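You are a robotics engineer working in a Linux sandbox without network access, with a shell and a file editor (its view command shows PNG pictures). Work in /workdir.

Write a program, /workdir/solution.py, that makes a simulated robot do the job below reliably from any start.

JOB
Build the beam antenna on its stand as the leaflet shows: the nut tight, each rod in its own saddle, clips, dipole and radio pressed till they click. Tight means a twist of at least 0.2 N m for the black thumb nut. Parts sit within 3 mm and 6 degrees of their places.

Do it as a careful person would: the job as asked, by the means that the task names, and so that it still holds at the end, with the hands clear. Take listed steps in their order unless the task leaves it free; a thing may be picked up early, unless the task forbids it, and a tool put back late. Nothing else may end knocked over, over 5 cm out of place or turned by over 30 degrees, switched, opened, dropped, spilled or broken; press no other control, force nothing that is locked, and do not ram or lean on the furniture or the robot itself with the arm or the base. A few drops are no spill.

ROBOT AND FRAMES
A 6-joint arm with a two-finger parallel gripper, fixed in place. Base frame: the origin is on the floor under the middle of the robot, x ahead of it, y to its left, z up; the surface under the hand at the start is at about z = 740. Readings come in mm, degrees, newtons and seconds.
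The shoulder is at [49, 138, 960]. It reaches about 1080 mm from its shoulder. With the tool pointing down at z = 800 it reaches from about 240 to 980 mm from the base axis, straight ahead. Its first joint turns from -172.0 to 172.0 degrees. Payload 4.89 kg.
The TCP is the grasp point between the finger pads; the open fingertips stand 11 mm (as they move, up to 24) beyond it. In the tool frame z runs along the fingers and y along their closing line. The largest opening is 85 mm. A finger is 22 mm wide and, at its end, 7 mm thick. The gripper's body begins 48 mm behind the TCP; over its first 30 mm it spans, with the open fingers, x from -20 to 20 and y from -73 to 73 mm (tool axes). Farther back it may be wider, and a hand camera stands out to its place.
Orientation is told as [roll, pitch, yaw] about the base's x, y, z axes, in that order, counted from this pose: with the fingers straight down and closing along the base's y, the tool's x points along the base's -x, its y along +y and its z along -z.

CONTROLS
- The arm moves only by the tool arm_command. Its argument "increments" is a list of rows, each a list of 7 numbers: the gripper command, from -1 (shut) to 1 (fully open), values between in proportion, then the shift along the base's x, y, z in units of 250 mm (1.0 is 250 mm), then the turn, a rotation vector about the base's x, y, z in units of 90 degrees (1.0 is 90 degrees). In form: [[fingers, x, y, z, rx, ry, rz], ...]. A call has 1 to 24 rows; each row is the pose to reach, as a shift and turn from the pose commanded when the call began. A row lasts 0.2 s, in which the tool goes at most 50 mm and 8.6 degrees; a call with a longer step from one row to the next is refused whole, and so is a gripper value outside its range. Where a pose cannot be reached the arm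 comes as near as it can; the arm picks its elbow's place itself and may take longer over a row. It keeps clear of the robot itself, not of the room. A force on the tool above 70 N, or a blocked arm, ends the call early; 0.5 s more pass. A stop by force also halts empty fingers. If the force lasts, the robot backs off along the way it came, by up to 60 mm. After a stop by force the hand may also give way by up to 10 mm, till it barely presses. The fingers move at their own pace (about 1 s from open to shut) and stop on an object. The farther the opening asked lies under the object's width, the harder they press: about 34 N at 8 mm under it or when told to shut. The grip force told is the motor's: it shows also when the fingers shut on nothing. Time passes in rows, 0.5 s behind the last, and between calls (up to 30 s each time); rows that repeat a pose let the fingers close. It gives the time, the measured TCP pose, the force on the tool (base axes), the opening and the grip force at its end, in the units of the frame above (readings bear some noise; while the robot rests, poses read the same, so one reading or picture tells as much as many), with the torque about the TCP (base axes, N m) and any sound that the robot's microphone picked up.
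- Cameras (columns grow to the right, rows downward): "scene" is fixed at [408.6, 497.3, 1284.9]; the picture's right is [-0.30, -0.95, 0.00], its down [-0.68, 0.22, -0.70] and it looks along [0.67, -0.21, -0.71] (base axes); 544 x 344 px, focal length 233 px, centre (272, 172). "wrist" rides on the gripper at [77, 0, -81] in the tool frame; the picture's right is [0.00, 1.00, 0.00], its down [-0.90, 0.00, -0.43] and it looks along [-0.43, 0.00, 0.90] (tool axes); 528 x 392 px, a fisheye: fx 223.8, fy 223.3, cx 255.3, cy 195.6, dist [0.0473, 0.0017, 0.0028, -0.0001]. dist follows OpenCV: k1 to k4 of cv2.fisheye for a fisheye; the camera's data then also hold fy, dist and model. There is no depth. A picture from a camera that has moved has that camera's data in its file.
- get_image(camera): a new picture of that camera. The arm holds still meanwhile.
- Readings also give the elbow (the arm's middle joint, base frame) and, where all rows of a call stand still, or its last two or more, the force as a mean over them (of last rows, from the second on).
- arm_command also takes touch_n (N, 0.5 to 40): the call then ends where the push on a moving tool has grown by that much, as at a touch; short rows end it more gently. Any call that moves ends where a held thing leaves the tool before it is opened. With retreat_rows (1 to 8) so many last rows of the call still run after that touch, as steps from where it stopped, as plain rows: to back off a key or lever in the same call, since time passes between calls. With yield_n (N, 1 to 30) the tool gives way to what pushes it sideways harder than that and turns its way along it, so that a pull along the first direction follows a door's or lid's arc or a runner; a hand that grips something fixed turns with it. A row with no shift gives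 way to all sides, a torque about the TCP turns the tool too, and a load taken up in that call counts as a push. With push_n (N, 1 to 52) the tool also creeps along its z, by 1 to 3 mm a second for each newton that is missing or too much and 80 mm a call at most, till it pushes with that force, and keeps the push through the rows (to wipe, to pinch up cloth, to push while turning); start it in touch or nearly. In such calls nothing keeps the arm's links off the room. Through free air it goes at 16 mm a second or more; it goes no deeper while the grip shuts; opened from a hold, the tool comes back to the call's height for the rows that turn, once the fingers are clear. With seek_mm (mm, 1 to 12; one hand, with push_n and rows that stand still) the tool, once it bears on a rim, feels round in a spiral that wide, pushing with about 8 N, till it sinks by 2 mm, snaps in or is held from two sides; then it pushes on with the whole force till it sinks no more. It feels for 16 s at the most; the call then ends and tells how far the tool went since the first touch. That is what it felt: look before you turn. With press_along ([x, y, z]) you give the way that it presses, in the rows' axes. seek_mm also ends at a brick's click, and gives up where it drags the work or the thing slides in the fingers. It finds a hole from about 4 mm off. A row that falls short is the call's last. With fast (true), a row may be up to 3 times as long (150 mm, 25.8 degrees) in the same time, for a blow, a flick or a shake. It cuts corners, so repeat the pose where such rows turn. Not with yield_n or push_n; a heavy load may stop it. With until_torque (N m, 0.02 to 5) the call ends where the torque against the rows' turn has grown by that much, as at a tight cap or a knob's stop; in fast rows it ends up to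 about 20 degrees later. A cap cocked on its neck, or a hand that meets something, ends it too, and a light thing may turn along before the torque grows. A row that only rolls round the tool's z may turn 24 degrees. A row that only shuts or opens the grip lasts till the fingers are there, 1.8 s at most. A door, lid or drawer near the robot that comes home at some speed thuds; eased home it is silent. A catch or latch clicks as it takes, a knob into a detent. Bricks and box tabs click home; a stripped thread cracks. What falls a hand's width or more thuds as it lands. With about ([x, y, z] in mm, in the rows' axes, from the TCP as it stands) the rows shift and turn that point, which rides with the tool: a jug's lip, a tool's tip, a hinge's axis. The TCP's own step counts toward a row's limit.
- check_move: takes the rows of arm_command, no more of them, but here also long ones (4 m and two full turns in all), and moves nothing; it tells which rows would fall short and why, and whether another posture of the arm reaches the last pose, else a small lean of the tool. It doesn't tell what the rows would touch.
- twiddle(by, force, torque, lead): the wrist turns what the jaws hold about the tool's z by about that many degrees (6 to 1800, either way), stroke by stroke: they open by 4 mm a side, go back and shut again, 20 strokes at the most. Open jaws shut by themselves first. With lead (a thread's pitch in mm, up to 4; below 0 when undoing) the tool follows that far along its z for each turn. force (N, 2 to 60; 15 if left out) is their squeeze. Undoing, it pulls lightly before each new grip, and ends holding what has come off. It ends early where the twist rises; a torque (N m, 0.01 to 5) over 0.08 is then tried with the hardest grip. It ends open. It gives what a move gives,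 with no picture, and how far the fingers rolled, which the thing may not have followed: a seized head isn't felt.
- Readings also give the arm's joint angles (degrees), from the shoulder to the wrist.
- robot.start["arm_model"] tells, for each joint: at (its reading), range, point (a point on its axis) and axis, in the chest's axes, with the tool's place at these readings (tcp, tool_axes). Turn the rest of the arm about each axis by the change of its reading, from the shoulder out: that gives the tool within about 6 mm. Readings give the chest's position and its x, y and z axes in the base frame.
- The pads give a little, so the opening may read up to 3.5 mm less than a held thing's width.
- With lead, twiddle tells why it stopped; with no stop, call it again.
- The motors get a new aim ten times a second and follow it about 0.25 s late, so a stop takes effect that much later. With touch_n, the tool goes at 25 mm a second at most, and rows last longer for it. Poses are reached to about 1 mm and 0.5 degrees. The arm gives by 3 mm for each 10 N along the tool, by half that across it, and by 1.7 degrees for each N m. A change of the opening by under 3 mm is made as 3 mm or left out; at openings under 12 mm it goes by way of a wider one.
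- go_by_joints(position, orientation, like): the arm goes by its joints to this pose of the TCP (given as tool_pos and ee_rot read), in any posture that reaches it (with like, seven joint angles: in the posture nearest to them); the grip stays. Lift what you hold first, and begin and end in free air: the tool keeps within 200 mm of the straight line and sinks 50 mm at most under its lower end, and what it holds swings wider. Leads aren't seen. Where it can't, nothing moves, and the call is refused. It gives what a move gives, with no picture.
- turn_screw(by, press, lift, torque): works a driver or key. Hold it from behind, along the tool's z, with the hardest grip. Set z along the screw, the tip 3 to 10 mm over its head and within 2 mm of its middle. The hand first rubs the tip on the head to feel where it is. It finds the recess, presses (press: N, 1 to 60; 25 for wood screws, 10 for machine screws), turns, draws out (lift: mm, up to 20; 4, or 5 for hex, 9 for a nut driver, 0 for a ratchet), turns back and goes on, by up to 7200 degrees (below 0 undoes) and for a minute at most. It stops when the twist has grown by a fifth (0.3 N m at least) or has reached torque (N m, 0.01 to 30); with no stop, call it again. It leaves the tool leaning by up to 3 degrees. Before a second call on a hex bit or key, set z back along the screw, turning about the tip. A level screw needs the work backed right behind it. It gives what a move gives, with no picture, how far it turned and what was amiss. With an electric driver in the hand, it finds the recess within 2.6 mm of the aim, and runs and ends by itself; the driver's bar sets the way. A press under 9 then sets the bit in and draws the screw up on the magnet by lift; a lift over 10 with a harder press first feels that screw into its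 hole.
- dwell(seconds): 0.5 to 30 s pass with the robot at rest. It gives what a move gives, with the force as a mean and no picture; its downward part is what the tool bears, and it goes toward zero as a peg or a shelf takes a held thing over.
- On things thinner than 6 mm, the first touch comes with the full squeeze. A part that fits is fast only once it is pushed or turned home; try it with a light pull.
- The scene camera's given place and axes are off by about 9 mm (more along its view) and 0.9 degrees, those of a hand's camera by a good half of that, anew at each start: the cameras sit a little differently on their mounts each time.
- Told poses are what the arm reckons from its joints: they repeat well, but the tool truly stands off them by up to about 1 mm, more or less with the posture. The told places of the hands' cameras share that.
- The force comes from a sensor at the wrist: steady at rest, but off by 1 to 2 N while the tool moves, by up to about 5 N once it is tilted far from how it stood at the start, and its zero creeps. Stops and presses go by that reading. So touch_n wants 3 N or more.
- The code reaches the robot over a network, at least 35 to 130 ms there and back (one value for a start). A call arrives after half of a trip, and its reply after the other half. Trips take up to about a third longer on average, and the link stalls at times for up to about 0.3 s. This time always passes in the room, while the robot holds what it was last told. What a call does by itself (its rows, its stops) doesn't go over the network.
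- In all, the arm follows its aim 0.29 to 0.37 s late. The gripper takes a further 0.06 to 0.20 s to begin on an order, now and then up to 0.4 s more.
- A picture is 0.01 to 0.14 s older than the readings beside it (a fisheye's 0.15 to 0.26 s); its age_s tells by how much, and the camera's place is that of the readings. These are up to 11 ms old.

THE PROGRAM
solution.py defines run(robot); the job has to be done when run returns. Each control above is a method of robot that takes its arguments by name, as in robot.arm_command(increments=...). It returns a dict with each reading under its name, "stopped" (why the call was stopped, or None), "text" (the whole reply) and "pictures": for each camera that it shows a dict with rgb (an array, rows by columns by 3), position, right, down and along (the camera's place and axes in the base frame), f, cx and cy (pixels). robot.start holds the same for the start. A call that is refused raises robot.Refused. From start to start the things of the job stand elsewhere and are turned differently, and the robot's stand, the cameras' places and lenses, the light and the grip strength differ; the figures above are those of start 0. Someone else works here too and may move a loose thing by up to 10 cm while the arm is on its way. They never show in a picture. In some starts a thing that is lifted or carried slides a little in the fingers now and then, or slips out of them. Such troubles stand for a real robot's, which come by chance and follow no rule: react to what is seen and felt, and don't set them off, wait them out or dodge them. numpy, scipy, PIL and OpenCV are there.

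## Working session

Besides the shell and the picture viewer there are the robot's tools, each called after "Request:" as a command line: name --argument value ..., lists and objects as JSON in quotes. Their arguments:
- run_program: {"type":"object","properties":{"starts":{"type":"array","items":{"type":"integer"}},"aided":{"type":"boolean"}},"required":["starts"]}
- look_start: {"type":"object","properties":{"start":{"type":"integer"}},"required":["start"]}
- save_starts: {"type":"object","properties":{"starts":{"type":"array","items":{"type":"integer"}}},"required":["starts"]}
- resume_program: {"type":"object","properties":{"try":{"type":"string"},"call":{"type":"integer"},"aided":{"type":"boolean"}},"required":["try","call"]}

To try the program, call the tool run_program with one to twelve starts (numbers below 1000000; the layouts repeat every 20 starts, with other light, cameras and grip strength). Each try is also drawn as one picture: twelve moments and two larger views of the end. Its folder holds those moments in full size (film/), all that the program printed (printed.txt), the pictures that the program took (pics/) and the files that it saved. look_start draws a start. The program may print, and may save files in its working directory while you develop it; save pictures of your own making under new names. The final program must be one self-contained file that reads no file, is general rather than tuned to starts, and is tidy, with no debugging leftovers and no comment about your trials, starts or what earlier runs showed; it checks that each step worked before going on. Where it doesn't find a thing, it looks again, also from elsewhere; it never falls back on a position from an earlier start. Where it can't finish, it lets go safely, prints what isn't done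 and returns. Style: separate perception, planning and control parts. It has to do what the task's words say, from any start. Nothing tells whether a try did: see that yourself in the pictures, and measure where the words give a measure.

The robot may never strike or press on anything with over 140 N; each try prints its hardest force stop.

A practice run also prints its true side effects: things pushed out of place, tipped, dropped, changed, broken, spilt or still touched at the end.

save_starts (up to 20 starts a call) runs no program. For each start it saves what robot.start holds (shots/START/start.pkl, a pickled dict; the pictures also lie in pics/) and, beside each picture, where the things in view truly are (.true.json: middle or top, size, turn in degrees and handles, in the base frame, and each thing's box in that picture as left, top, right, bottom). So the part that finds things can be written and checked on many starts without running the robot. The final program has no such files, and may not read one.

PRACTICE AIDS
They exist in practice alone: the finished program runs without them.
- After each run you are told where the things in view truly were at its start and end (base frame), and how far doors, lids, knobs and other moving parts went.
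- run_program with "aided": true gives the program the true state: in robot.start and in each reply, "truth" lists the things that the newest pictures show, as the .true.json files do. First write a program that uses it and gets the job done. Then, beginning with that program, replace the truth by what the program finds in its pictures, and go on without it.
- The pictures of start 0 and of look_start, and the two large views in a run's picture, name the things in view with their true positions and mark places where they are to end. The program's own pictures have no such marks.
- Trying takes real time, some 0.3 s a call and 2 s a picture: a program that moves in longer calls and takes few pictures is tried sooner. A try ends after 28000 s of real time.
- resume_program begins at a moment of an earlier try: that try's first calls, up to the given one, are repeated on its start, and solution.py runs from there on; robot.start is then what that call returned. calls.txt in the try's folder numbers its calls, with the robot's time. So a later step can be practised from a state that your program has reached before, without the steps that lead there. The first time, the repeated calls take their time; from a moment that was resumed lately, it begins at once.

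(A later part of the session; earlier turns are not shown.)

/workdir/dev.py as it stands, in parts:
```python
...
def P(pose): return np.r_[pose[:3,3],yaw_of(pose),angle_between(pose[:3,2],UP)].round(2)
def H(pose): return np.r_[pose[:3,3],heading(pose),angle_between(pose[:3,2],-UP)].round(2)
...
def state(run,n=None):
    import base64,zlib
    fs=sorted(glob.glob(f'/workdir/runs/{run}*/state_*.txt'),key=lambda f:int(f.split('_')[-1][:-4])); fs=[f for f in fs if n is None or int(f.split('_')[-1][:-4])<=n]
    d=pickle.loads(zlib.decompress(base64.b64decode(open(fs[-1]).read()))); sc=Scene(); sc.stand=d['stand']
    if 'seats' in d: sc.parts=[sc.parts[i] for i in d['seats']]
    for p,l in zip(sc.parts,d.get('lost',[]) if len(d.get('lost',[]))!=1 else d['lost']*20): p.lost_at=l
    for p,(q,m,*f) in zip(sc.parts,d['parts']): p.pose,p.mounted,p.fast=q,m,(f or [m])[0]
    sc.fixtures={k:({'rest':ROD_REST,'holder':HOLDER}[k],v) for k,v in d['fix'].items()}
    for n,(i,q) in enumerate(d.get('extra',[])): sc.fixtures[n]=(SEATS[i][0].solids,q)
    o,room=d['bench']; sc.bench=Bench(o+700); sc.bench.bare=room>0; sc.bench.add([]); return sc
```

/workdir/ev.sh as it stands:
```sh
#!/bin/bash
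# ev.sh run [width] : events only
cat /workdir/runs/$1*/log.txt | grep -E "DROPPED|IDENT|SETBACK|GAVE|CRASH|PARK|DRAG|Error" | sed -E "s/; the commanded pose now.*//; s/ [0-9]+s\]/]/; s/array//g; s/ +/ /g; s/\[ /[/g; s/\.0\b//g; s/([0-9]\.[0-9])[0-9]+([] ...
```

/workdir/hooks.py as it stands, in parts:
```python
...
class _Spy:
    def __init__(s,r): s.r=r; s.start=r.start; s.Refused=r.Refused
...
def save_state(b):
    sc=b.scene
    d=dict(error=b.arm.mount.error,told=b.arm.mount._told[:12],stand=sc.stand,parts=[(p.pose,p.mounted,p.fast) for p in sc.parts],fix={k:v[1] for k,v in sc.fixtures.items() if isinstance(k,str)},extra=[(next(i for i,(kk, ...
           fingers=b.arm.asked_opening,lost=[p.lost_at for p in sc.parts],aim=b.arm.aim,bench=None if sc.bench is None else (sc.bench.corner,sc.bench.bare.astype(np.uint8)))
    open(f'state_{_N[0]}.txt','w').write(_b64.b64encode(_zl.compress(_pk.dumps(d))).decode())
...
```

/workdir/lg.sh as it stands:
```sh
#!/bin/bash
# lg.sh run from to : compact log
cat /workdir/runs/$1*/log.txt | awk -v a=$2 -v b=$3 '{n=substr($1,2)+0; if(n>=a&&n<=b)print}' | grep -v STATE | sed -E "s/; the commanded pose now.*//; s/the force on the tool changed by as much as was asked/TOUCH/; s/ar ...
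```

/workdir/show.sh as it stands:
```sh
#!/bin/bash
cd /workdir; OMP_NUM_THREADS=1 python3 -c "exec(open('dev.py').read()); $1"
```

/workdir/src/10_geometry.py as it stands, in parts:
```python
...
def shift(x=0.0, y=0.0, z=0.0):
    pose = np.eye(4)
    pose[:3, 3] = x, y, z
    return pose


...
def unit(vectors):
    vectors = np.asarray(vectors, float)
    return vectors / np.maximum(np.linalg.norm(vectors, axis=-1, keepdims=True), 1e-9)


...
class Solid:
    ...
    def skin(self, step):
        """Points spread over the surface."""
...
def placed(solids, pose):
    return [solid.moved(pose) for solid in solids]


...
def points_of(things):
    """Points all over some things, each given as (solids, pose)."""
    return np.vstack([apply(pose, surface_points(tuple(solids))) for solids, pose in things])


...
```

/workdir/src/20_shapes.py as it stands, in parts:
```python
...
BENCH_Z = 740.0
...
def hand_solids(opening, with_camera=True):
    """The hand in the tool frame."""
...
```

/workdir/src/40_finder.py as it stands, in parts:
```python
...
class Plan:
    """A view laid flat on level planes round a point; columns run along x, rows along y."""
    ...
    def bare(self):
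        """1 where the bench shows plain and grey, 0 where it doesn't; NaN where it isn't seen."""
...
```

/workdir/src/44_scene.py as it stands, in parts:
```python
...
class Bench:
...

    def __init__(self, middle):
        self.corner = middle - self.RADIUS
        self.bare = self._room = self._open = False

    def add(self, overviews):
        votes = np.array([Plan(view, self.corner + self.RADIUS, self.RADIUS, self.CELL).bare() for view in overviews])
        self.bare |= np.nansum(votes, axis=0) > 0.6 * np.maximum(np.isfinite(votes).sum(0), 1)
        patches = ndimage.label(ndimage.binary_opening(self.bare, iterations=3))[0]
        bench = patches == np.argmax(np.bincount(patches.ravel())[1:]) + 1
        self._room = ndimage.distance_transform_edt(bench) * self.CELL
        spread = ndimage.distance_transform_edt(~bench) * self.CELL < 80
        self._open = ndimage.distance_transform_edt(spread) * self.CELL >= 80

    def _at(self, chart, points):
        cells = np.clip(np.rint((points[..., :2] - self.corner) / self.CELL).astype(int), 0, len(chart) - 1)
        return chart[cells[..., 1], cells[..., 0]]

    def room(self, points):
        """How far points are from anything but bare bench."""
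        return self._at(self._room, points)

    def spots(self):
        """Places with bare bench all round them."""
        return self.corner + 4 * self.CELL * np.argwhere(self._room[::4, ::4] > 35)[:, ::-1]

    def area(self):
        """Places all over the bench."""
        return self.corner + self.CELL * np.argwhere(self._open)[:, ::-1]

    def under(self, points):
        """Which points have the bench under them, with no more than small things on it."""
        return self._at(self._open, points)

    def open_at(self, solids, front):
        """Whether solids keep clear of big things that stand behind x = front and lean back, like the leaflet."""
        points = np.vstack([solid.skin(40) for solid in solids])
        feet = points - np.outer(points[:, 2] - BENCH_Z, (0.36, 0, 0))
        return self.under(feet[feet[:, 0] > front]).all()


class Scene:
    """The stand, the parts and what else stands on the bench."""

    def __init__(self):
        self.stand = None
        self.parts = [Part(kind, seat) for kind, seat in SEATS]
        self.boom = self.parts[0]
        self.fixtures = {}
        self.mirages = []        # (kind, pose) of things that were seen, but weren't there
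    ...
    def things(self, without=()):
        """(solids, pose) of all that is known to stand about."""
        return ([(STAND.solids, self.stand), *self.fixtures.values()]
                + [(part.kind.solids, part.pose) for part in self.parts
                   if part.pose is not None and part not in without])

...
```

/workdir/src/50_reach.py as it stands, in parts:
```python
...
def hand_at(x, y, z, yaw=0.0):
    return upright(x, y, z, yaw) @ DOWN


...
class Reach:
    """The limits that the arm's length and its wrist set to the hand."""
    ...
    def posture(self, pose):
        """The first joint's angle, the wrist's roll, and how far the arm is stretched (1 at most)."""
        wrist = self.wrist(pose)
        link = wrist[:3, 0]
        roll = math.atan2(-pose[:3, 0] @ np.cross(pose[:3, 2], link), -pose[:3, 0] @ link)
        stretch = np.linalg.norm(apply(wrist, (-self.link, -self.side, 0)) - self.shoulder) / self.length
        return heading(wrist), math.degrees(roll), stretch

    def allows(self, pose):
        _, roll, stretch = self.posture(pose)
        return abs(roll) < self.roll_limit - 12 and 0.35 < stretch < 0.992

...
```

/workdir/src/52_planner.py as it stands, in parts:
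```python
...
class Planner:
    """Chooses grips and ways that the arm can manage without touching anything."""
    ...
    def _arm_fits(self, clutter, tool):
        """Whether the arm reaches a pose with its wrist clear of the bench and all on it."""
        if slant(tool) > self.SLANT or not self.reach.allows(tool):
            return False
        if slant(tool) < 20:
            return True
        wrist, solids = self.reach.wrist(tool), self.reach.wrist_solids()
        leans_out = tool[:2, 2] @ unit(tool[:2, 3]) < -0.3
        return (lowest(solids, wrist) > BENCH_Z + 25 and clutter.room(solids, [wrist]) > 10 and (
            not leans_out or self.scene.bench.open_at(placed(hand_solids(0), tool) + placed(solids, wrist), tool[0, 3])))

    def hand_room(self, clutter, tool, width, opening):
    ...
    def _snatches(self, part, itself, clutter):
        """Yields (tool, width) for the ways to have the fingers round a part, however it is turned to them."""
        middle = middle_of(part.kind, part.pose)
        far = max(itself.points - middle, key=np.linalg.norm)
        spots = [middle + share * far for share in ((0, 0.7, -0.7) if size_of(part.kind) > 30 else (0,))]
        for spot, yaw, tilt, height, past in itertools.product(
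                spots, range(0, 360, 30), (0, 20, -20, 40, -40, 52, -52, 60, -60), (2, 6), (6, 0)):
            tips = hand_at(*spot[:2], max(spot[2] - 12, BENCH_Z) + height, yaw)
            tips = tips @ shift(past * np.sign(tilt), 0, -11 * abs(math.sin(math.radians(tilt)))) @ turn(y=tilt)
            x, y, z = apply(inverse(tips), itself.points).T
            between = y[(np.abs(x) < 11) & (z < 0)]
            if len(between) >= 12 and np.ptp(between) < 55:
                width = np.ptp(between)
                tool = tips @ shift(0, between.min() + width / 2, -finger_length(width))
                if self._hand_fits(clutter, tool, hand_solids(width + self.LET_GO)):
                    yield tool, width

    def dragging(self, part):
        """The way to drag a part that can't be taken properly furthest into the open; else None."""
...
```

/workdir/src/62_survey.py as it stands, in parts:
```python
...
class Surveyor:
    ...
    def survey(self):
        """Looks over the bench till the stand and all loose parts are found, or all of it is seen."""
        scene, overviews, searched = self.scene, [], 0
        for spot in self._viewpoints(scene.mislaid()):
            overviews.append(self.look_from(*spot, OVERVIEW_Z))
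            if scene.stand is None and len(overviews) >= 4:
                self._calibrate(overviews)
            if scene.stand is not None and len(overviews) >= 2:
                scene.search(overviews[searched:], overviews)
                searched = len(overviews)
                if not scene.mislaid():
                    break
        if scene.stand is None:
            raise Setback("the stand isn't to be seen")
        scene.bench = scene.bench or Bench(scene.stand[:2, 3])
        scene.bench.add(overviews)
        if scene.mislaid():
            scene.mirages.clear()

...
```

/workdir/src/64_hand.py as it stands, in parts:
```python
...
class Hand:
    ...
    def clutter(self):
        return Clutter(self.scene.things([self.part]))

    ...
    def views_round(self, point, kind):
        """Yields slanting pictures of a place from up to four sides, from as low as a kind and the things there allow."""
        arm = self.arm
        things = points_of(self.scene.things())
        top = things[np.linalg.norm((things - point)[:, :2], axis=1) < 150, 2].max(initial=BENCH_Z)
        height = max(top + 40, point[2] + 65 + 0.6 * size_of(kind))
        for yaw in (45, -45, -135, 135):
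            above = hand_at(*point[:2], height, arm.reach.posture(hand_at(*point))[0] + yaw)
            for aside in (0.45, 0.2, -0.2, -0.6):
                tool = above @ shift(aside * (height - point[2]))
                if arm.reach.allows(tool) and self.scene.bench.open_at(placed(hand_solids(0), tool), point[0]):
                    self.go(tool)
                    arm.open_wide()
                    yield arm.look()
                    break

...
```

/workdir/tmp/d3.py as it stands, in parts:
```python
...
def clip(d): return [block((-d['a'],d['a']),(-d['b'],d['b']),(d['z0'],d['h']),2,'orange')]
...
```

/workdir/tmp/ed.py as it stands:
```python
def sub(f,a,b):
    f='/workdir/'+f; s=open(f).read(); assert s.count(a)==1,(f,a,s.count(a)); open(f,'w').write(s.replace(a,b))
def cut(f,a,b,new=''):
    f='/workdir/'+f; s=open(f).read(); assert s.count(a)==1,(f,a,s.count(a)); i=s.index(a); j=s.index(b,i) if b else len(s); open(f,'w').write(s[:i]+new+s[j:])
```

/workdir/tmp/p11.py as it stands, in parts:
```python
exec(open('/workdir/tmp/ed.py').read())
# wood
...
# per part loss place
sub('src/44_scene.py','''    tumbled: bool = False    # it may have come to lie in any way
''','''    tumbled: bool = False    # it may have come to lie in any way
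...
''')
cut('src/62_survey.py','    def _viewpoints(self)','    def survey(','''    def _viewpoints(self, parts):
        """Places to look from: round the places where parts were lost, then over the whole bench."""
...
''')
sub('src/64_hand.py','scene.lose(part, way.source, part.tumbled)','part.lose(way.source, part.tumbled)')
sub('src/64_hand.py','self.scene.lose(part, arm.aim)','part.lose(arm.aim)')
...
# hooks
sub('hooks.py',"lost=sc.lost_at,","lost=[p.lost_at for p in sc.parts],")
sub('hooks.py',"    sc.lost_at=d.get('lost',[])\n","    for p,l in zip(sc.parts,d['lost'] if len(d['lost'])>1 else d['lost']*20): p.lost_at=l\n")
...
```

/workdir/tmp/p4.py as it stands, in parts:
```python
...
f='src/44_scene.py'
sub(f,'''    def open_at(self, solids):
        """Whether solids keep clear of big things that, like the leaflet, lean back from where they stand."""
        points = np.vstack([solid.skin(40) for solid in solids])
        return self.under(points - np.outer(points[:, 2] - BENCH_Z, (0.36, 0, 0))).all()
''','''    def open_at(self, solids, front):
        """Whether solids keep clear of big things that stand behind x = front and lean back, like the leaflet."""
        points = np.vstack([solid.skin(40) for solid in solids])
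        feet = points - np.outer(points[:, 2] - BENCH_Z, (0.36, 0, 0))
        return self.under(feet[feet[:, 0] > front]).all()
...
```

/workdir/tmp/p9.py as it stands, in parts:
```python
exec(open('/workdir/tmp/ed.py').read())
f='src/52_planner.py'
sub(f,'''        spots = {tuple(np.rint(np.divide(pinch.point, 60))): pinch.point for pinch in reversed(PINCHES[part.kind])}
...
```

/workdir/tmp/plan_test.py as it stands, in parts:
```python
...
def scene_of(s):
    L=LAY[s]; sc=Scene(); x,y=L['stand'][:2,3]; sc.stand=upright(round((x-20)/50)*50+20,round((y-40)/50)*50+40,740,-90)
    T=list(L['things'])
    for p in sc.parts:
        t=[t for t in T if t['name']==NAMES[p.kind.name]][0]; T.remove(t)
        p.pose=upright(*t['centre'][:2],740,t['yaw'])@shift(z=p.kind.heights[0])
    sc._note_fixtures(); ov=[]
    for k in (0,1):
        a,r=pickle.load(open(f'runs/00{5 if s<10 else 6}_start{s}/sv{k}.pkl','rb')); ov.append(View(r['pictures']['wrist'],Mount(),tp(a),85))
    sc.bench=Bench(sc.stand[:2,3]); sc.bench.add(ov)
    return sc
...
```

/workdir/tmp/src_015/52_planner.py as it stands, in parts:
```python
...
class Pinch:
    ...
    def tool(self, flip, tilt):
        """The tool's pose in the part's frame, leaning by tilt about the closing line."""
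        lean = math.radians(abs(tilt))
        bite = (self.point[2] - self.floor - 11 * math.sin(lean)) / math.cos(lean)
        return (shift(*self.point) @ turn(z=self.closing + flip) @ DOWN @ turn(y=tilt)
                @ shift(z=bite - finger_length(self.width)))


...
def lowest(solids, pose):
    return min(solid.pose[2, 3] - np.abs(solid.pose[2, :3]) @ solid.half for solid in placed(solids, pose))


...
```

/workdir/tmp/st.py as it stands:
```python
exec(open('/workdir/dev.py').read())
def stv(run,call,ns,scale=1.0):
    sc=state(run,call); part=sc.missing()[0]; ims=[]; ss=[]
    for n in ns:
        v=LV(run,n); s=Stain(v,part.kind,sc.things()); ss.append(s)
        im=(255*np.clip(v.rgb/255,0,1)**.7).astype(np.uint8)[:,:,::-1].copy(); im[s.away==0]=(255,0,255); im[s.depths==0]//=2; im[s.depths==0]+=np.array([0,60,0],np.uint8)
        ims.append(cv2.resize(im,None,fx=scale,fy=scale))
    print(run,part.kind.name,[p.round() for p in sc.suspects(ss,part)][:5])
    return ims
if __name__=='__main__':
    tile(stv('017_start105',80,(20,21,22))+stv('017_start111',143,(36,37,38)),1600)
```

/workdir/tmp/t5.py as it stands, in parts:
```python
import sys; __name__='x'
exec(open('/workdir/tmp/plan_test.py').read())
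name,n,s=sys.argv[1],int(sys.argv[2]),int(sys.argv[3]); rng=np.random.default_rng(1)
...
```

Request:
run_program --starts '[101,102,104,108,109,110]' --aided true

```text
start 101: the program ran to its end; ended at 2671 s after 1167 calls; force stops 0; side effects: none; picture: runs/019_start101/film.png
truly, at the start (base frame, mm): antenna boom middle [765.0, 381.0, 755.0], turned -93.0 degrees; red antenna rod middle [654.0, 144.0, 759.0], turned -90.0 degrees; yellow antenna rod middle [653.0, 252.0, 759.0], turned -90.0 degrees; green antenna rod middle [654.0, 108.0, 759.0], turned -90.0 degrees; blue antenna rod middle [653.0, 216.0, 759.0], turned -90.0 degrees; purple antenna rod middle [654.0, 180.0, 759.0], turned -90.0 degrees; black thumb nut middle [550.0, 193.0, 747.0], turned 24.0 degrees; orange rod clip middle [597.0, 596.0, 747.0], turned -78.0 degrees; orange rod clip middle [558.0, 540.0, 747.0], turned -78.0 degrees; orange rod clip middle [541.0, 448.0, 747.0], turned -99.0 degrees; orange rod clip middle [498.0, 497.0, 747.0], turned -64.0 degrees; orange rod clip middle [560.0, 304.0, 747.0], turned -92.0 degrees; white dipole block middle [796.0, -4.0, 750.0], turned 86.0 degrees; teal link radio middle [807.0, 126.0, 773.0], turned -111.0 degrees; rod rest middle [654.0, 179.0, 750.0], turned -90.0 degrees
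truly, at the end (base frame, mm): antenna boom middle [620.0, 440.0, 809.0], turned -90.0 degrees; red antenna rod middle [619.0, 590.0, 814.0], turned -90.0 degrees; yellow antenna rod middle [619.0, 480.0, 814.0], turned -89.0 degrees; green antenna rod middle [620.0, 398.0, 814.0], turned -90.0 degrees; blue antenna rod middle [651.0, 379.0, 747.0], turned -121.0 degrees; purple antenna rod middle [651.0, 179.0, 759.0], turned -90.0 degrees; black thumb nut middle [620.0, 440.0, 816.0], turned -85.0 degrees; orange rod clip middle [619.0, 480.0, 825.0], turned -90.0 degrees; orange rod clip middle [620.0, 398.0, 825.0], turned -88.0 degrees; orange rod clip middle [621.0, 290.0, 825.0], turned -91.0 degrees; orange rod clip middle [620.0, 344.0, 825.0], turned -89.0 degrees; orange rod clip middle [619.0, 590.0, 825.0], turned -90.0 degrees; white dipole block middle [619.0, 535.0, 822.0], turned 90.0 degrees; teal link radio middle [619.0, 535.0, 849.0], turned -82.0 degrees; rod rest middle [654.0, 180.0, 750.0], turned -90.0 degrees; plug stand middle [807.0, 126.0, 748.0], turned -111.0 degrees
gave up blue rod
gave up purple rod
dropped 14 undone []

start 102: the program ran to its end; ended at 1834 s after 787 calls; force stops 0; side effects: none; picture: runs/019_start102/film.png
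truly, at the start (base frame, mm): antenna boom middle [844.0, 472.0, 755.0], turned -92.0 degrees; red antenna rod middle [596.0, 176.0, 759.0], turned -117.0 degrees; yellow antenna rod middle [644.0, 273.0, 759.0], turned -117.0 degrees; green antenna rod middle [579.0, 144.0, 759.0], turned -117.0 degrees; blue antenna rod middle [628.0, 240.0, 759.0], turned -117.0 degrees; purple antenna rod middle [612.0, 208.0, 759.0], turned -117.0 degrees; black thumb nut middle [722.0, 350.0, 747.0], turned 158.0 degrees; orange rod clip middle [581.0, 501.0, 747.0], turned -126.0 degrees; orange rod clip middle [561.0, 581.0, 747.0], turned -67.0 degrees; orange rod clip middle [536.0, 500.0, 747.0], turned -95.0 degrees; orange rod clip middle [518.0, 404.0, 747.0], turned -87.0 degrees; orange rod clip middle [576.0, 380.0, 747.0], turned -117.0 degrees; white dipole block middle [784.0, 344.0, 750.0], turned 175.0 degrees; teal link radio middle [766.0, 153.0, 773.0], turned -111.0 degrees
truly, at the end (base frame, mm): antenna boom middle [670.0, 440.0, 809.0], turned -90.0 degrees; red antenna rod middle [669.0, 590.0, 814.0], turned -90.0 degrees; yellow antenna rod middle [670.0, 480.0, 814.0], turned 90.0 degrees; green antenna rod middle [669.0, 398.0, 814.0], turned -88.0 degrees; blue antenna rod middle [670.0, 344.0, 814.0], turned -91.0 degrees; purple antenna rod middle [669.0, 290.0, 814.0], turned -90.0 degrees; black thumb nut middle [670.0, 440.0, 816.0], turned 79.0 degrees; orange rod clip middle [670.0, 480.0, 825.0], turned 90.0 degrees; orange rod clip middle [670.0, 590.0, 825.0], turned -90.0 degrees; orange rod clip middle [670.0, 344.0, 825.0], turned -91.0 degrees; orange rod clip middle [670.0, 398.0, 825.0], turned -90.0 degrees; orange rod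 clip middle [670.0, 290.0, 825.0], turned -90.0 degrees; white dipole block middle [670.0, 535.0, 822.0], turned 90.0 degrees; teal link radio middle [704.0, 383.0, 753.0], turned -153.0 degrees; rod rest middle [612.0, 209.0, 750.0], turned -117.0 degrees; plug stand middle [766.0, 153.0, 748.0], turned -111.0 degrees
gave up radio
dropped 14 undone []

start 104: the program ran to its end; ended at 1501 s after 719 calls; force stops 0; side effects: none; picture: runs/019_start104/film.png
truly, at the start (base frame, mm): antenna boom middle [841.0, 379.0, 755.0], turned -102.0 degrees; red antenna rod middle [626.0, 173.0, 759.0], turned -116.0 degrees; yellow antenna rod middle [673.0, 270.0, 759.0], turned -116.0 degrees; green antenna rod middle [611.0, 141.0, 759.0], turned -116.0 degrees; blue antenna rod middle [657.0, 238.0, 759.0], turned -116.0 degrees; purple antenna rod middle [642.0, 206.0, 759.0], turned -116.0 degrees; black thumb nut middle [707.0, 468.0, 747.0], turned -39.0 degrees; orange rod clip middle [543.0, 535.0, 747.0], turned -66.0 degrees; orange rod clip middle [578.0, 376.0, 747.0], turned -99.0 degrees; orange rod clip middle [637.0, 470.0, 747.0], turned -85.0 degrees; orange rod clip middle [544.0, 439.0, 747.0], turned -106.0 degrees; orange rod clip middle [514.0, 328.0, 747.0], turned -92.0 degrees; white dipole block middle [774.0, 36.0, 750.0], turned 9.0 degrees; teal link radio middle [910.0, 91.0, 773.0], turned -84.0 degrees
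truly, at the end (base frame, mm): antenna boom middle [670.0, 390.0, 809.0], turned -90.0 degrees; red antenna rod middle [671.0, 541.0, 814.0], turned -90.0 degrees; yellow antenna rod middle [670.0, 430.0, 814.0], turned -90.0 degrees; green antenna rod middle [670.0, 348.0, 814.0], turned -90.0 degrees; blue antenna rod middle [670.0, 294.0, 814.0], turned -90.0 degrees; purple antenna rod middle [669.0, 240.0, 814.0], turned -90.0 degrees; black thumb nut middle [670.0, 390.0, 816.0], turned 43.0 degrees; orange rod clip middle [670.0, 348.0, 825.0], turned -90.0 degrees; orange rod clip middle [669.0, 240.0, 825.0], turned -90.0 degrees; orange rod clip middle [670.0, 294.0, 825.0], turned -90.0 degrees; orange rod clip middle [670.0, 430.0, 825.0], turned -90.0 degrees; orange rod clip middle [671.0, 540.0, 825.0], turned -90.0 degrees; white dipole block middle [670.0, 485.0, 822.0], turned 88.0 degrees; teal link radio middle [670.0, 485.0, 849.0], turned -48.0 degrees; rod rest middle [642.0, 205.0, 750.0], turned -116.0 degrees
dropped 14 undone []

start 108: the program ran to its end; ended at 1342 s after 656 calls; force stops 0; side effects: none; picture: runs/019_start108/film.png
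truly, at the start (base frame, mm): antenna boom middle [763.0, 412.0, 755.0], turned -91.0 degrees; red antenna rod middle [639.0, 209.0, 759.0], turned -98.0 degrees; yellow antenna rod middle [654.0, 316.0, 759.0], turned -98.0 degrees; green antenna rod middle [634.0, 173.0, 759.0], turned -98.0 degrees; blue antenna rod middle [649.0, 280.0, 759.0], turned -98.0 degrees; purple antenna rod middle [644.0, 244.0, 759.0], turned -98.0 degrees; black thumb nut middle [605.0, 6.0, 747.0], turned 74.0 degrees; orange rod clip middle [536.0, 546.0, 747.0], turned -112.0 degrees; orange rod clip middle [583.0, 570.0, 747.0], turned -71.0 degrees; orange rod clip middle [525.0, 440.0, 747.0], turned -77.0 degrees; orange rod clip middle [481.0, 494.0, 747.0], turned -68.0 degrees; orange rod clip middle [537.0, 287.0, 747.0], turned -128.0 degrees; white dipole block middle [666.0, 56.0, 750.0], turned -7.0 degrees; teal link radio middle [784.0, 171.0, 773.0], turned -103.0 degrees
truly, at the end (base frame, mm): antenna boom middle [620.0, 440.0, 809.0], turned -90.0 degrees; red antenna rod middle [619.0, 590.0, 814.0], turned -89.0 degrees; yellow antenna rod middle [619.0, 480.0, 814.0], turned -90.0 degrees; green antenna rod middle [621.0, 398.0, 814.0], turned -90.0 degrees; blue antenna rod middle [620.0, 344.0, 814.0], turned -90.0 degrees; purple antenna rod middle [620.0, 290.0, 814.0], turned -90.0 degrees; black thumb nut middle [620.0, 440.0, 816.0], turned -12.0 degrees; orange rod clip middle [621.0, 344.0, 825.0], turned -89.0 degrees; orange rod clip middle [620.0, 398.0, 825.0], turned 90.0 degrees; orange rod clip middle [620.0, 480.0, 825.0], turned -90.0 degrees; orange rod clip middle [621.0, 290.0, 825.0], turned -90.0 degrees; orange rod clip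 middle [619.0, 590.0, 825.0], turned -89.0 degrees; white dipole block middle [619.0, 535.0, 822.0], turned 91.0 degrees; teal link radio middle [619.0, 535.0, 849.0], turned -62.0 degrees; rod rest middle [644.0, 247.0, 750.0], turned -98.0 degrees; plug stand middle [784.0, 171.0, 748.0], turned -103.0 degrees
dropped 14 undone []

start 109: the program ran to its end; ended at 708 s after 286 calls; force stops 0; side effects: none; picture: runs/019_start109/film.png
truly, at the start (base frame, mm): antenna boom middle [876.0, 433.0, 755.0], turned -82.0 degrees; red antenna rod middle [717.0, 181.0, 759.0], turned -79.0 degrees; yellow antenna rod middle [696.0, 287.0, 759.0], turned -79.0 degrees; green antenna rod middle [724.0, 145.0, 759.0], turned -79.0 degrees; blue antenna rod middle [703.0, 251.0, 759.0], turned -79.0 degrees; purple antenna rod middle [710.0, 216.0, 759.0], turned -79.0 degrees; black thumb nut middle [779.0, 349.0, 747.0], turned -157.0 degrees; orange rod clip middle [708.0, 551.0, 747.0], turned -96.0 degrees; orange rod clip middle [649.0, 543.0, 747.0], turned -94.0 degrees; orange rod clip middle [696.0, 368.0, 747.0], turned -107.0 degrees; orange rod clip middle [617.0, 479.0, 747.0], turned -92.0 degrees; orange rod clip middle [657.0, 393.0, 747.0], turned -94.0 degrees; white dipole block middle [801.0, 13.0, 750.0], turned 151.0 degrees; teal link radio middle [919.0, 90.0, 773.0], turned -79.0 degrees; rod rest middle [710.0, 216.0, 750.0], turned -79.0 degrees
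truly, at the end (base frame, mm): antenna boom middle [770.0, 440.0, 810.0], turned -90.0 degrees; red antenna rod middle [717.0, 181.0, 759.0], turned -79.0 degrees; yellow antenna rod middle [855.0, 172.0, 746.0], turned -33.0 degrees; green antenna rod middle [724.0, 145.0, 759.0], turned -79.0 degrees; blue antenna rod middle [703.0, 251.0, 759.0], turned -79.0 degrees; purple antenna rod middle [710.0, 216.0, 759.0], turned -79.0 degrees; black thumb nut middle [818.0, 620.0, 753.0], turned 87.0 degrees; orange rod clip middle [949.0, 453.0, 748.0], turned 174.0 degrees; orange rod clip middle [649.0, 543.0, 747.0], turned -94.0 degrees; orange rod clip middle [630.0, 604.0, 747.0], turned -152.0 degrees; orange rod clip middle [617.0, 479.0, 747.0], turned -92.0 degrees; orange rod clip middle [657.0, 393.0, 747.0], turned -94.0 degrees; white dipole block middle [801.0, 13.0, 750.0], turned 151.0 degrees; teal link radio middle [919.0, 90.0, 773.0], turned -79.0 degrees; plug stand middle [919.0, 90.0, 748.0], turned -79.0 degrees; rod rest middle [710.0, 216.0, 750.0], turned -79.0 degrees
gave up nut
dropped 2 undone ['nut', 'red rod', 'yellow rod', 'green rod', 'blue rod', 'purple rod', 'clip', 'clip', 'clip', 'clip', 'clip', 'dipole', 'radio']

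start 110: the program ran to its end; ended at 1914 s after 865 calls; force stops 0; side effects: none; picture: runs/019_start110/film.png
truly, at the start (base frame, mm): antenna boom middle [927.0, 332.0, 755.0], turned -90.0 degrees; red antenna rod middle [736.0, -9.0, 759.0], turned -66.0 degrees; yellow antenna rod middle [691.0, 90.0, 759.0], turned -66.0 degrees; green antenna rod middle [751.0, -42.0, 759.0], turned -66.0 degrees; blue antenna rod middle [706.0, 57.0, 759.0], turned -66.0 degrees; purple antenna rod middle [721.0, 24.0, 759.0], turned -66.0 degrees; black thumb nut middle [774.0, 206.0, 747.0], turned -103.0 degrees; orange rod clip middle [738.0, 464.0, 747.0], turned -61.0 degrees; orange rod clip middle [674.0, 491.0, 747.0], turned -62.0 degrees; orange rod clip middle [696.0, 415.0, 747.0], turned -54.0 degrees; orange rod clip middle [670.0, 314.0, 747.0], turned -117.0 degrees; orange rod clip middle [648.0, 254.0, 747.0], turned -91.0 degrees; white dipole block middle [850.0, 304.0, 750.0], turned -15.0 degrees; teal link radio middle [851.0, -25.0, 773.0], turned -86.0 degrees
truly, at the end (base frame, mm): antenna boom middle [770.0, 340.0, 809.0], turned -90.0 degrees; red antenna rod middle [770.0, 489.0, 814.0], turned -90.0 degrees; yellow antenna rod middle [771.0, 380.0, 814.0], turned -90.0 degrees; green antenna rod middle [771.0, 298.0, 814.0], turned -90.0 degrees; blue antenna rod middle [771.0, 244.0, 814.0], turned -90.0 degrees; purple antenna rod middle [771.0, 190.0, 814.0], turned -90.0 degrees; black thumb nut middle [770.0, 340.0, 816.0], turned 161.0 degrees; orange rod clip middle [770.0, 298.0, 825.0], turned 90.0 degrees; orange rod clip middle [771.0, 190.0, 825.0], turned -90.0 degrees; orange rod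 clip middle [770.0, 244.0, 825.0], turned 91.0 degrees; orange rod clip middle [770.0, 490.0, 825.0], turned -90.0 degrees; orange rod clip middle [770.0, 380.0, 825.0], turned -90.0 degrees; white dipole block middle [770.0, 435.0, 822.0], turned -90.0 degrees; teal link radio middle [770.0, 435.0, 849.0], turned -46.0 degrees; rod rest middle [721.0, 24.0, 750.0], turned -66.0 degrees; plug stand middle [851.0, -25.0, 748.0], turned -86.0 degrees
dropped 14 undone []
```

```bash
cd /workdir; echo == 101; ./ev.sh 019_start101 150 | grep -vE "ON SEAT|left the tool" | sed -n '1,200p' | awk '/blue rod/{f=1} f' | head -34; echo == 102; ./ev.sh 019_start102 150 | grep -vE "ON SEAT|left the tool" | tail -9; echo == 109; ./ev.sh 019_start109 150 | grep -vE "ON SEAT|left the tool" | tail -22
```

```text
== 101
[337 v76] DROPPED blue rod [644.2 344. 871.6 0.4 0.2]
[356 v82] IDENT blue rod True [79] [621. 344. 816.] (([645.9 372.8 746.6]) ([0. 0. 1.])) 0.99/303 TRUTH [([646 373 746] 91 90)]
[366 v86] IDENT blue rod True [83] [646. 373. 747.] (([645.8 372.7 746.8]) ([-0. -0. 1.])) 0.98/392 TRUTH [([646 373 746] 91 90)]
[366 v86] PARK blue rod [645.8 372.7 746.8 -89.4 0. ]
[366 v86] PARK blue rod [645.8 372.7 746.8 -89.4 0. ]
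[366 v86] DRAG blue rod [645.8 372.7 746.8 -89.4 0. ] [701.3 372.4 772.6 -30. 20. ] [120. 0.] w 9 above
[394 v93] IDENT blue rod True [90] [664. 377. 756.] (([646.5 380.0 746.8]) ([-0. 0. 1.])) 0.99/364 TRUTH [([646 380 746] -97 90)]
[394 v93] PARK blue rod [646.5 380.0 746.8 -96.6 0. ]
[394 v93] DRAG blue rod [646.5 380.0 746.8 -96.6 0. ] [699.8 373.9 772.7 -0. 20. ] [103.9 -60. ] w 6 above
[421 v100] IDENT blue rod True [97] [666. 378. 755.] (([648.1 382.3 748.0]) ([0.0 -0.0 1. ])) 0.89/396 TRUTH [([648 382 747] -106 88)]
[421 v100] PARK blue rod [648.1 382.3 748.0 -102.5 2.0]
[421 v100] DRAG blue rod [648.1 382.3 748.0 -102.5 2.0] [700.9 370.5 772.7 -0. 20. ] [103.9 -60. ] w 6 above
[449 v107] IDENT blue rod True [104] [665. 378. 755.] (([648.4 382.7 748.2]) ([0.0 -0.0 1. ])) 0.90/401 TRUTH [([648 383 747] -107 88)]
[449 v107] PARK blue rod [648.4 382.7 748.2 76.3 2.0]
[449 v107] DRAG blue rod [648.4 382.7 748.2 76.3 2.0] [701.1 369.9 772.7 -0. 20. ] [103.9 -60. ] w 6 above
[477 v114] IDENT blue rod True [111] [667. 378. 755.] (([648.8 382.6 748.2]) ([0.0 -0.0 1. ])) 0.90/405 TRUTH [([648 383 747] -108 88)]
[477 v114] PARK blue rod [648.8 382.6 748.2 -104.1 2.2]
[477 v114] DRAG blue rod [648.8 382.6 748.2 -104.1 2.2] [700.5 369.5 772.7 -0. 20. ] [103.9 -60. ] w 6 above
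[505 v121] IDENT blue rod True [118] [668. 377. 756.] (([648.6 383.1  748.2]) ([0.0 -0.0 1. ])) 0.89/401 TRUTH [([649 383 747] -109 88)]
[505 v121] PARK blue rod [648.6 383.1 748.2 75.0 2.2]
[505 v121] DRAG blue rod [648.6 383.1 748.2 75.0 2.2] [700.1 369.2 772.7 -0. 20. ] [103.9 -60. ] w 6 above
[533 v128] IDENT blue rod True [125] [666. 376. 755.] (([648.3 381.4 748.0]) ([0.0 -0.0 1. ])) 0.90/407 TRUTH [([648 381 747] -117 88)]
[533 v128] PARK blue rod [648.3 381.4 748.0 74.8 2.0]
[533 v128] DRAG blue rod [648.3 381.4 748.0 74.8 2.0] [700.1 367.5 772.7 -30. 20. ] [103.9 -60. ] w 6 above
[560 v135] IDENT blue rod True [132] [666. 376. 755.] (([648.2 382.0 748.2]) ([0.0 -0.0 1. ])) 0.90/405 TRUTH [([648 382 747] -119 88)]
[560 v135] PARK blue rod [648.2 382.0 748.2 73.4 2.4]
[560 v135] DRAG blue rod [648.2 382.0 748.2 73.4 2.4] [693.8 368.6 772.7 -30. 20. ] [103.9 -60. ] w 6 above
[587 v142] IDENT blue rod True [139] [666. 377. 756.] (([651.3 382.5  747.3]) ([0.0 -0.  1. ])) 0.89/399 TRUTH [([651 383 747] -110 88)]
[587 v142] SETBACK the blue rod can't be brought to its seat
[608 v151] IDENT blue rod True [148] [662. 380. 754.] (([651.1 382.4 747.5]) ([0.0 -0.  1. ])) 0.90/395 TRUTH [([651 383 747] -110 88)]
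[608 v151] PARK blue rod [651.1 382.4 747.5 -105.8 0.6]
[608 v151] PARK blue rod [651.1 382.4 747.5 -105.8 0.6]
[608 v151] DRAG blue rod [651.1 382.4 747.5 -105.8 0.6] [703.1 367.3 772.7 -30. 20. ] [103.9 -60. ] w 7 above
[636 v158] IDENT blue rod True [155] [667. 377. 756.] (([651.0 382.2 747.2]) ([0.0 -0.  1. ])) 0.89/404 TRUTH [([651 382 747] -111 87)]
== 102
[689 v165] SETBACK the radio can't be brought to its seat
[706 v172] IDENT radio False [169] [704. 383. 766.] None 0.00/0 TRUTH [([704 383 753] -153 76)]
[719 v177] IDENT radio False [174] [763. -206. 828.] None 0.00/0 TRUTH [([704 383 753] -153 76)]
[733 v182] IDENT radio False [179] [754. -128. 845.] None 0.00/0 TRUTH [([704 383 753] -153 76)]
[747 v187] IDENT radio False [184] [867. -188. 833.] None 0.00/0 TRUTH [([704 383 753] -153 76)]
[760 v192] IDENT radio False [189] [804. -240. 773.] None 0.00/0 TRUTH [([704 383 753] -153 76)]
[774 v197] IDENT radio False [194] [908. -238. 786.] None 0.00/0 TRUTH [([704 383 753] -153 76)]
[782 v200] SETBACK the radio isn't to be seen
[782 v200] GAVE UP radio
== 109
[20 v10] PARK nut [778.8 347.7 740.3 0. 0. ]
[32 v12] PARK yellow rod [695.2 285.8 760.5 101.2 0. ]
[44 v14] PARK clip [696.0 366.7 740.1 72.8 0. ]
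[56 v16] PARK clip [708.0 550.2 740.0 83.5 0. ]
[82 v20] DROPPED boom [878.8 413.8 817.7 97.6 14.9 ]
[104 v27] IDENT boom True [24] [878. 373. 785.] (([877.7 427.7 762.3]) ([-0. 0. 1.])) 0.91/920 TRUTH [([878 429 755] -82 0)]
[125 v31] DROPPED nut [770.8 439.8 858.5 -52.2 0.1]
[141 v35] IDENT nut False [32] [771. 439. 810.] (([772.2 395.6 805.5]) ([-0.9 -0.1 -0. ])) 0.71/5 TRUTH [([818 620 753] 87 90)]
[158 v42] IDENT nut False [39] [741. 291. 838.] None 0.00/0 TRUTH [([818 620 753] 87 90)]
[175 v49] IDENT nut False [46] [736. 256. 760.] None 0.00/0 TRUTH [([818 620 753] 87 90)]
[188 v54] IDENT nut False [51] [687. 235. 762.] None 0.00/0 TRUTH [([818 620 753] 87 90)]
[203 v60] IDENT nut False [57] [767. 173. 763.] None 0.00/0 TRUTH [([818 620 753] 87 90)]
[208 v62] SETBACK the nut isn't to be seen
[218 v66] IDENT nut False [63] [771. 439. 810.] None 0.00/0 TRUTH [([818 620 753] 87 90)]
[235 v73] IDENT nut False [70] [743. 296. 841.] None 0.00/0 TRUTH [([818 620 753] 87 90)]
[252 v80] IDENT nut False [77] [742. 254. 765.] None 0.00/0 TRUTH [([818 620 753] 87 90)]
[265 v85] IDENT nut False [82] [686. 236. 765.] None 0.00/0 TRUTH [([818 620 753] 87 90)]
[285 v93] IDENT nut False [90] [765. 169. 754.] None 0.00/0 TRUTH [([818 620 753] 87 90)]
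[285 v93] SETBACK the nut isn't to be seen
[285 v93] GAVE UP nut
```

```bash
cd /workdir && ./lg.sh 019_start101 366 377 150; ./show.sh "
exec(open('tmp/st.py').read().split('if __name')[0].split('\n',1)[1]); ims=stv('019_start109',141,(36,37,38,43))
sc=state('019_start109',141); a=(sc.bench._open*120+(sc.bench._room>0)*120).astype(np.uint8); c=((np.array([818,620])-sc.bench.corner)/4).astype(int); a=cv2.cvtColor(a,cv2.COLOR_GRAY2BGR); cv2.circle(a,tuple(map(int,c)),4,(0,0,255)); tile(ims+[a],1600)"
```

```text
[366 v86] not blue rod ON SEAT [83, 84, 85, 86] [-4.55 -0.39 -0.24 -0.02 -0. -0.14] 0.07/623 TRUTH [([646.0, 373.0, 746.0], 91.0, 90)]
[366 v86] IDENT blue rod True [83] [646. 373. 747.] (array([645.87, 372.72, 746.86]), array([-0., -0., 1.])) 0.98/392 TRUTH [([646.0, 373.0, 746.0], 9
[366 v86] PARK blue rod [645.87 372.72 746.86 -89.41 0. ]
[366 v86] MOUNT blue rod [645.87 372.72 746.86 -89.41 0. ]
[366 v86] PARK blue rod [645.87 372.72 746.86 -89.41 0. ]
[366 v86] DRAG blue rod [645.87 372.72 746.86 -89.41 0. ] [701.33 372.49 772.62 -30. 20. ] [120. 0.] w 9 above
[367 v86] 1 [694.5 351.6 864.2 156.3 0.22] F [-0.4 0.9 -0.3] T [-0.12 -0.04 -0.02] w 16.0 t 819.2
[368 v86] 20 [709.3 360. 863.6 25.22 14.2 ] F [-0.9 0.4 -0.2] T [-0.07 -0.08 0.04] w 16.0 t 824.0
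[369 v86] 12 [716.5 363.7 819.7 -29.8 20. ] F [-0.7 0.9 0.8] T [-0.15 -0.06 0.02] w 16.0 t 827.1
[370 v86] 14 {touch_n: 5.0} [701.4 372.4 773.1 -29.8 20. ] F [-0.4 0.1 0.7] T [-0.05 -0.03 0.01] w 16.0 t 830.8
[371 v86] 1 {touch_n: 5.0} [701.4 372.4 773.2 -29.8 20. ] F [-0.2 0.2 0.7] T [-0.07 -0.01 0.02] w 16.0 t 831.8
[372 v86] 1 [701.5 372.4 772.6 -29.8 20. ] F [-0.1 0.4 0.4] T [-0.08 0.03 0.03] w 0.0 t 833.1
[373 v86] 20 {touch_n: 10} [778.7 372.1 773.3 -29.8 20. ] F [-0.8 0.7 0. ] T [-0.13 -0.05 0.01] w 0.0 t 837.9
[374 v86] 11 {touch_n: 10} [820.9 372.7 774. -29.8 20. ] F [-1. 0.2 0. ] T [-0.05 -0.05 -0.03] w 0.0 t 840.8
[375 v86] 1 [821.4 372.7 773.9 -29.8 20. ] F [-1. 0.7 -0.1] T [-0.1 -0.04 0. ] w 16.0 t 842.2
[376 v86] 3 [821.3 372.8 773. -29.8 20. ] F [-0.9 0.8 0.3] T [-0.14 -0.05 0. ] w 16.0 t 843.5
[377 v86] 6 [836.5 364. 820. -29.8 20. ] F [-0.9 0.7 0.1] T [-0.11 -0.06 -0.01] w 16.0 t 845.5
[377 v86] HUNT blue rod [821.32 372.59]
019_start109 nut [array([742., 291., 838.]), array([798., 590., 812.]), array([744., 265., 770.]), array([815., 612., 766.]), array([677., 263., 827.])]
```

View /workdir/tmp/a.png

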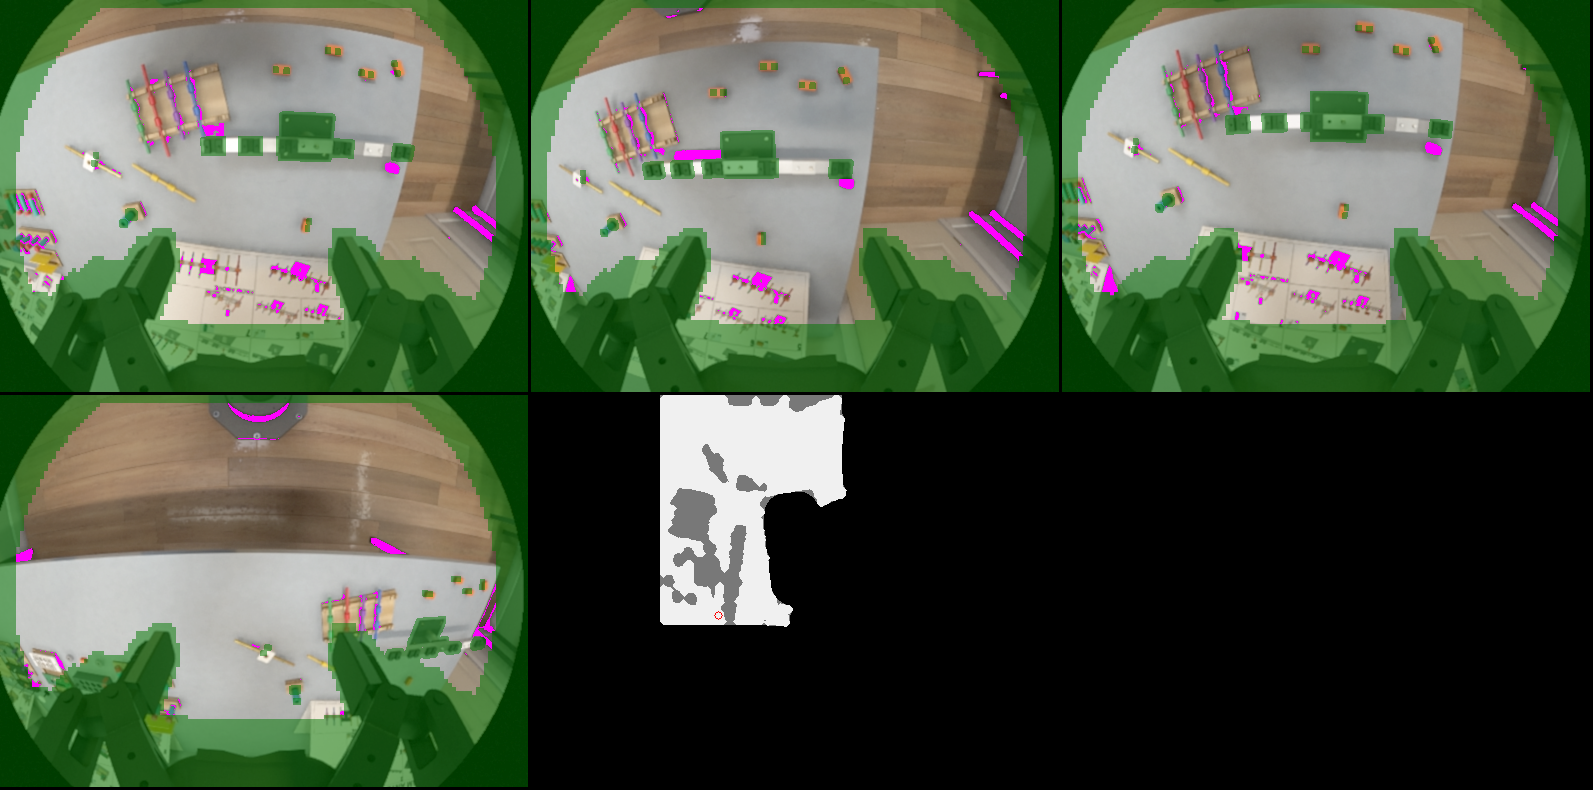

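```bash
cd /workdir && cat > tmp/p12.py <<'E'
exec(open('/workdir/tmp/ed.py').read())
cut('src/44_scene.py','    def open_at(self','class Scene:','''    def open_at(self, solids):
        """Whether solids keep clear of big things that stand on the bench and lean back, like the leaflet."""
        points = np.vstack([solid.skin(40) for solid in solids])
        feet = points[:, :2] - np.outer(points[:, 2] - BENCH_Z, (0.36, 0))
        return self.under(np.clip(feet, *self._bounds)).all()


''')
sub('src/44_scene.py','''        self._open = ndimage.distance_transform_edt(spread) * self.CELL >= 80
''','''        self._open = ndimage.distance_transform_edt(spread) * self.CELL >= 80
        self._bounds = self.area().min(0) + 20, self.area().max(0) - 20
''')
sub('src/44_scene.py','self.bare = self._room = self._open = False','self.bare = False\n        self._room = self._open = self._bounds = None')
sub('src/52_planner.py','''        leans_out = tool[:2, 2] @ unit(tool[:2, 3]) < -0.3
        return (lowest(solids, wrist) > BENCH_Z + 25 and clutter.room(solids, [wrist]) > 10 and (
            not leans_out or self.scene.bench.open_at(placed(hand_solids(0), tool) + placed(solids, wrist), tool[0, 3])))
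''','''        leans_out = tool[:2, 2] @ unit(tool[:2, 3]) < -0.3
        return (lowest(solids, wrist) > BENCH_Z + 25 and clutter.room(solids, [wrist]) > 10
                and (not leans_out or self.scene.bench.open_at(placed(hand_solids(0), tool) + placed(solids, wrist))))
''')
sub('src/64_hand.py','placed(hand_solids(0), tool), point[0])','placed(hand_solids(0), tool))')
sub('src/52_planner.py','''            between = y[(np.abs(x) < 11) & (z < 0)]
            if len(between) >= 12 and np.ptp(between) < 55:
''','''            between = y[(np.abs(x) < 11) & (z < 0)]
            if len(between) >= 12 and np.ptp(between) < 55 and z[np.abs(x) < 11].min() < -5.5:
''')
E
python3 tmp/p12.py; cat > tmp/t9.py <<'E'
exec(open('/workdir/dev.py').read())
RE=Reach(pickle.load(open('shots/0/start.pkl','rb')))
sc=state('019_start101',366); pl=Planner(RE,sc); p=sc.parts[5]; d=pl.dragging(p); print(P(p.pose),H(d.start),(d.end-d.start)[:3,3],d.width)
# where are close views possible
for run,n in (('019_start109',141),('019_start101',366),('018_start111',150)):
    sc=state(run,n); print(run,sc.bench._bounds)
    for x in range(460,1060,60):
        row=''
        for y in range(-300,700,30):
            point=np.array([x,y,750.]); k=0
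            if not sc.bench.under(point): row+=' '; continue
            for yaw in (45,-45,-135,135):
                above=hand_at(x,y,825,RE.posture(hand_at(*point))[0]+yaw)
                k+=any(RE.allows(t) and sc.bench.open_at(placed(hand_solids(0),t)) for a in (.45,.2,-.2,-.6) for t in [above@shift(a*75)])
            row+=str(k)
        print(x,row)
E
OMP_NUM_THREADS=1 python3 tmp/t9.py
```

```text
[645.87 372.72 746.86 -89.41   0.  ] [699.4  373.22 768.73  -0.    20.  ] [ 86.6 -50.    0. ] 5.5085396061662095
019_start109 (array([ 605.81, -240.98]), array([1309.81,  643.02]))
460                                   
520                                   
580                                   
640 44444444444444444444444444444444  
700 44444444444444444444444444444444  
760 44444444444444444444444444444441  
820 44444444444444444444444444444000  
880 44444444444444444444444443000000  
940 44444444444444444444420000000000  
1000 000000111121111000  000000000000  
019_start101 (array([ 452.18, -240.04]), array([1300.18,  647.96]))
460 44444444444444444444444444444444  
520 44444444444444444444444444444444  
580 44444444444442    24444444444444  
640 4444444444441      0344444444444  
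700 44444444444200     0144444444444  
760 444444444443000000001444444444410 
820 444444444444100000002344444440000 
880 444444444444443220         000000 
940 444444444444444410                
1000 0000001111211110000               
018_start111 (array([ 498.07, -339.95]), array([1350.07,  548.05]))
460                                   
520 44444444400000244444444444444     
580 44444444410000344444444444444     
640 44444444444334444444444444444     
700 44444444444444444444444444444     
760 44444444444444444444444444444     
820 44444444444444444444444444444     
880 44444444444444444444444443000     
940 4444444444421       1  000000     
1000 000000111110               00     
```

```bash
cd /workdir && cat > tmp/p13.py <<'E'
exec(open('/workdir/tmp/ed.py').read())
cut('src/44_scene.py','    def __init__(self, middle):','    def spots(self)','''    def __init__(self, middle):
        self.corner = middle - self.RADIUS
        self.bare, self.used = np.zeros((2, *[1 + int(2 * self.RADIUS / self.CELL)] * 2), bool)
        self._room = self._open = self._bounds = None

    def add(self, overviews, things):
        votes = np.array([Plan(view, self.corner + self.RADIUS, self.RADIUS, self.CELL).bare() for view in overviews])
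        self.bare |= np.nansum(votes, axis=0) > 0.6 * np.maximum(np.isfinite(votes).sum(0), 1)
        self.used[self._cells(points_of(things))] = True
        patches = ndimage.label(ndimage.binary_opening(self.bare, iterations=3))[0]
        bench = patches == np.argmax(np.bincount(patches.ravel())[1:]) + 1
        self._room = ndimage.distance_transform_edt(bench) * self.CELL
        spread = ndimage.distance_transform_edt(~bench & ~self.used) * self.CELL < 80
        self._open = ndimage.distance_transform_edt(spread) * self.CELL >= 80
        self._bounds = self.area().min(0) + 20, self.area().max(0) - 20

    def _cells(self, points):
        cells = np.clip(np.rint((points[..., :2] - self.corner) / self.CELL).astype(int), 0, len(self.bare) - 1)
        return cells[..., 1], cells[..., 0]

    def room(self, points):
        """How far points are from anything but bare bench."""
        return self._room[self._cells(points)]

''')
sub('src/44_scene.py','return self._at(self._open, points)','return self._open[self._cells(points)]')
sub('src/62_survey.py','scene.bench.add(overviews)','scene.bench.add(overviews, scene.things())')
sub('hooks.py',"(sc.bench.corner,sc.bench.bare.astype(np.uint8))","(sc.bench.corner,sc.bench.bare.astype(np.uint8)+2*sc.bench.used.astype(np.uint8))")
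sub('hooks.py',"sc.bench.bare=room>0; sc.bench.add([])","sc.bench.bare=room%2>0; sc.bench.used=room>1; sc.bench.add([],sc.things())")
sub('dev.py',"sc.bench.bare=room>0; sc.bench.add([]); return sc","sc.bench.bare=room%2>0; sc.bench.used=room>1; sc.bench.add([],sc.things()); return sc")
sub('tmp/plan_test.py',"sc.bench.add(ov)","sc.bench.add(ov,sc.things())")
E
python3 tmp/p13.py; sed -i "s/(('019_start109',141),('019_start101',366),('018_start111',150))/(('019_start101',21),('018_start111',21),('019_start102',21))/" tmp/t9.py; OMP_NUM_THREADS=1 python3 tmp/t9.py
```

```text
[645.87 372.72 746.86 -89.41   0.  ] [699.4  373.22 768.73  -0.    20.  ] [ 86.6 -50.    0. ] 5.5085396061662095Traceback (most recent call last):
  File "/workdir/tmp/t9.py", line 6, in <module>
    sc=state(run,n); print(run,sc.bench._bounds)
  File "<string>", line 76, in state
IndexError: list index out of range
```

```bash
cd /workdir && sed -i "s/(('019_start101',21),('018_start111',21),('019_start102',21))/(('019_start101',30),('018_start111',30),('019_start102',30))/" tmp/t9.py; OMP_NUM_THREADS=1 python3 tmp/t9.py
```

```text
[645.87 372.72 746.86 -89.41   0.  ] [699.4  373.22 768.73  -0.    20.  ] [ 86.6 -50.    0. ] 5.5085396061662095
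019_start101 (array([ 452.18, -240.04]), array([1300.18,  643.96]))
460 44444444444444444444444444444444  
520 44444444444444444444444444444444  
580 44444444444444444444444444444444  
640 44444444444444444444444444444444  
700 44444444444444444444444444444444  
760 44444444444444444444444444444441  
820 44444444444444444444444444444000  
880 444444444444444441         00000  
940 444444444444444410                
1000 0000001111211110000               
018_start111 (array([ 498.07, -339.95]), array([1350.07,  544.05]))
460                                   
520 44444444444444444444444444444     
580 44444444444444444444444444444     
640 44444444444444444444444444444     
700 44444444444444444444444444444     
760 44444444444444444444444444444     
820 44444444444444444444444444444     
880 44444444444444444444444443000     
940 4444444444421           00000     
1000 000000111110                0     
019_start102 (array([ 497.69, -240.24]), array([1349.69,  635.76]))
460                                   
520 44444444444444444444444444444444  
580 44444444444444444444444444444444  
640 44444444444444444444444444444444  
700 44444444444444444444444444444444  
760 44444444444444444444444444444441  
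820 44444444444444444444444444444000  
880 44444444444444444442              
940 4444444444444444411               
1000 0000001111211110000               
```

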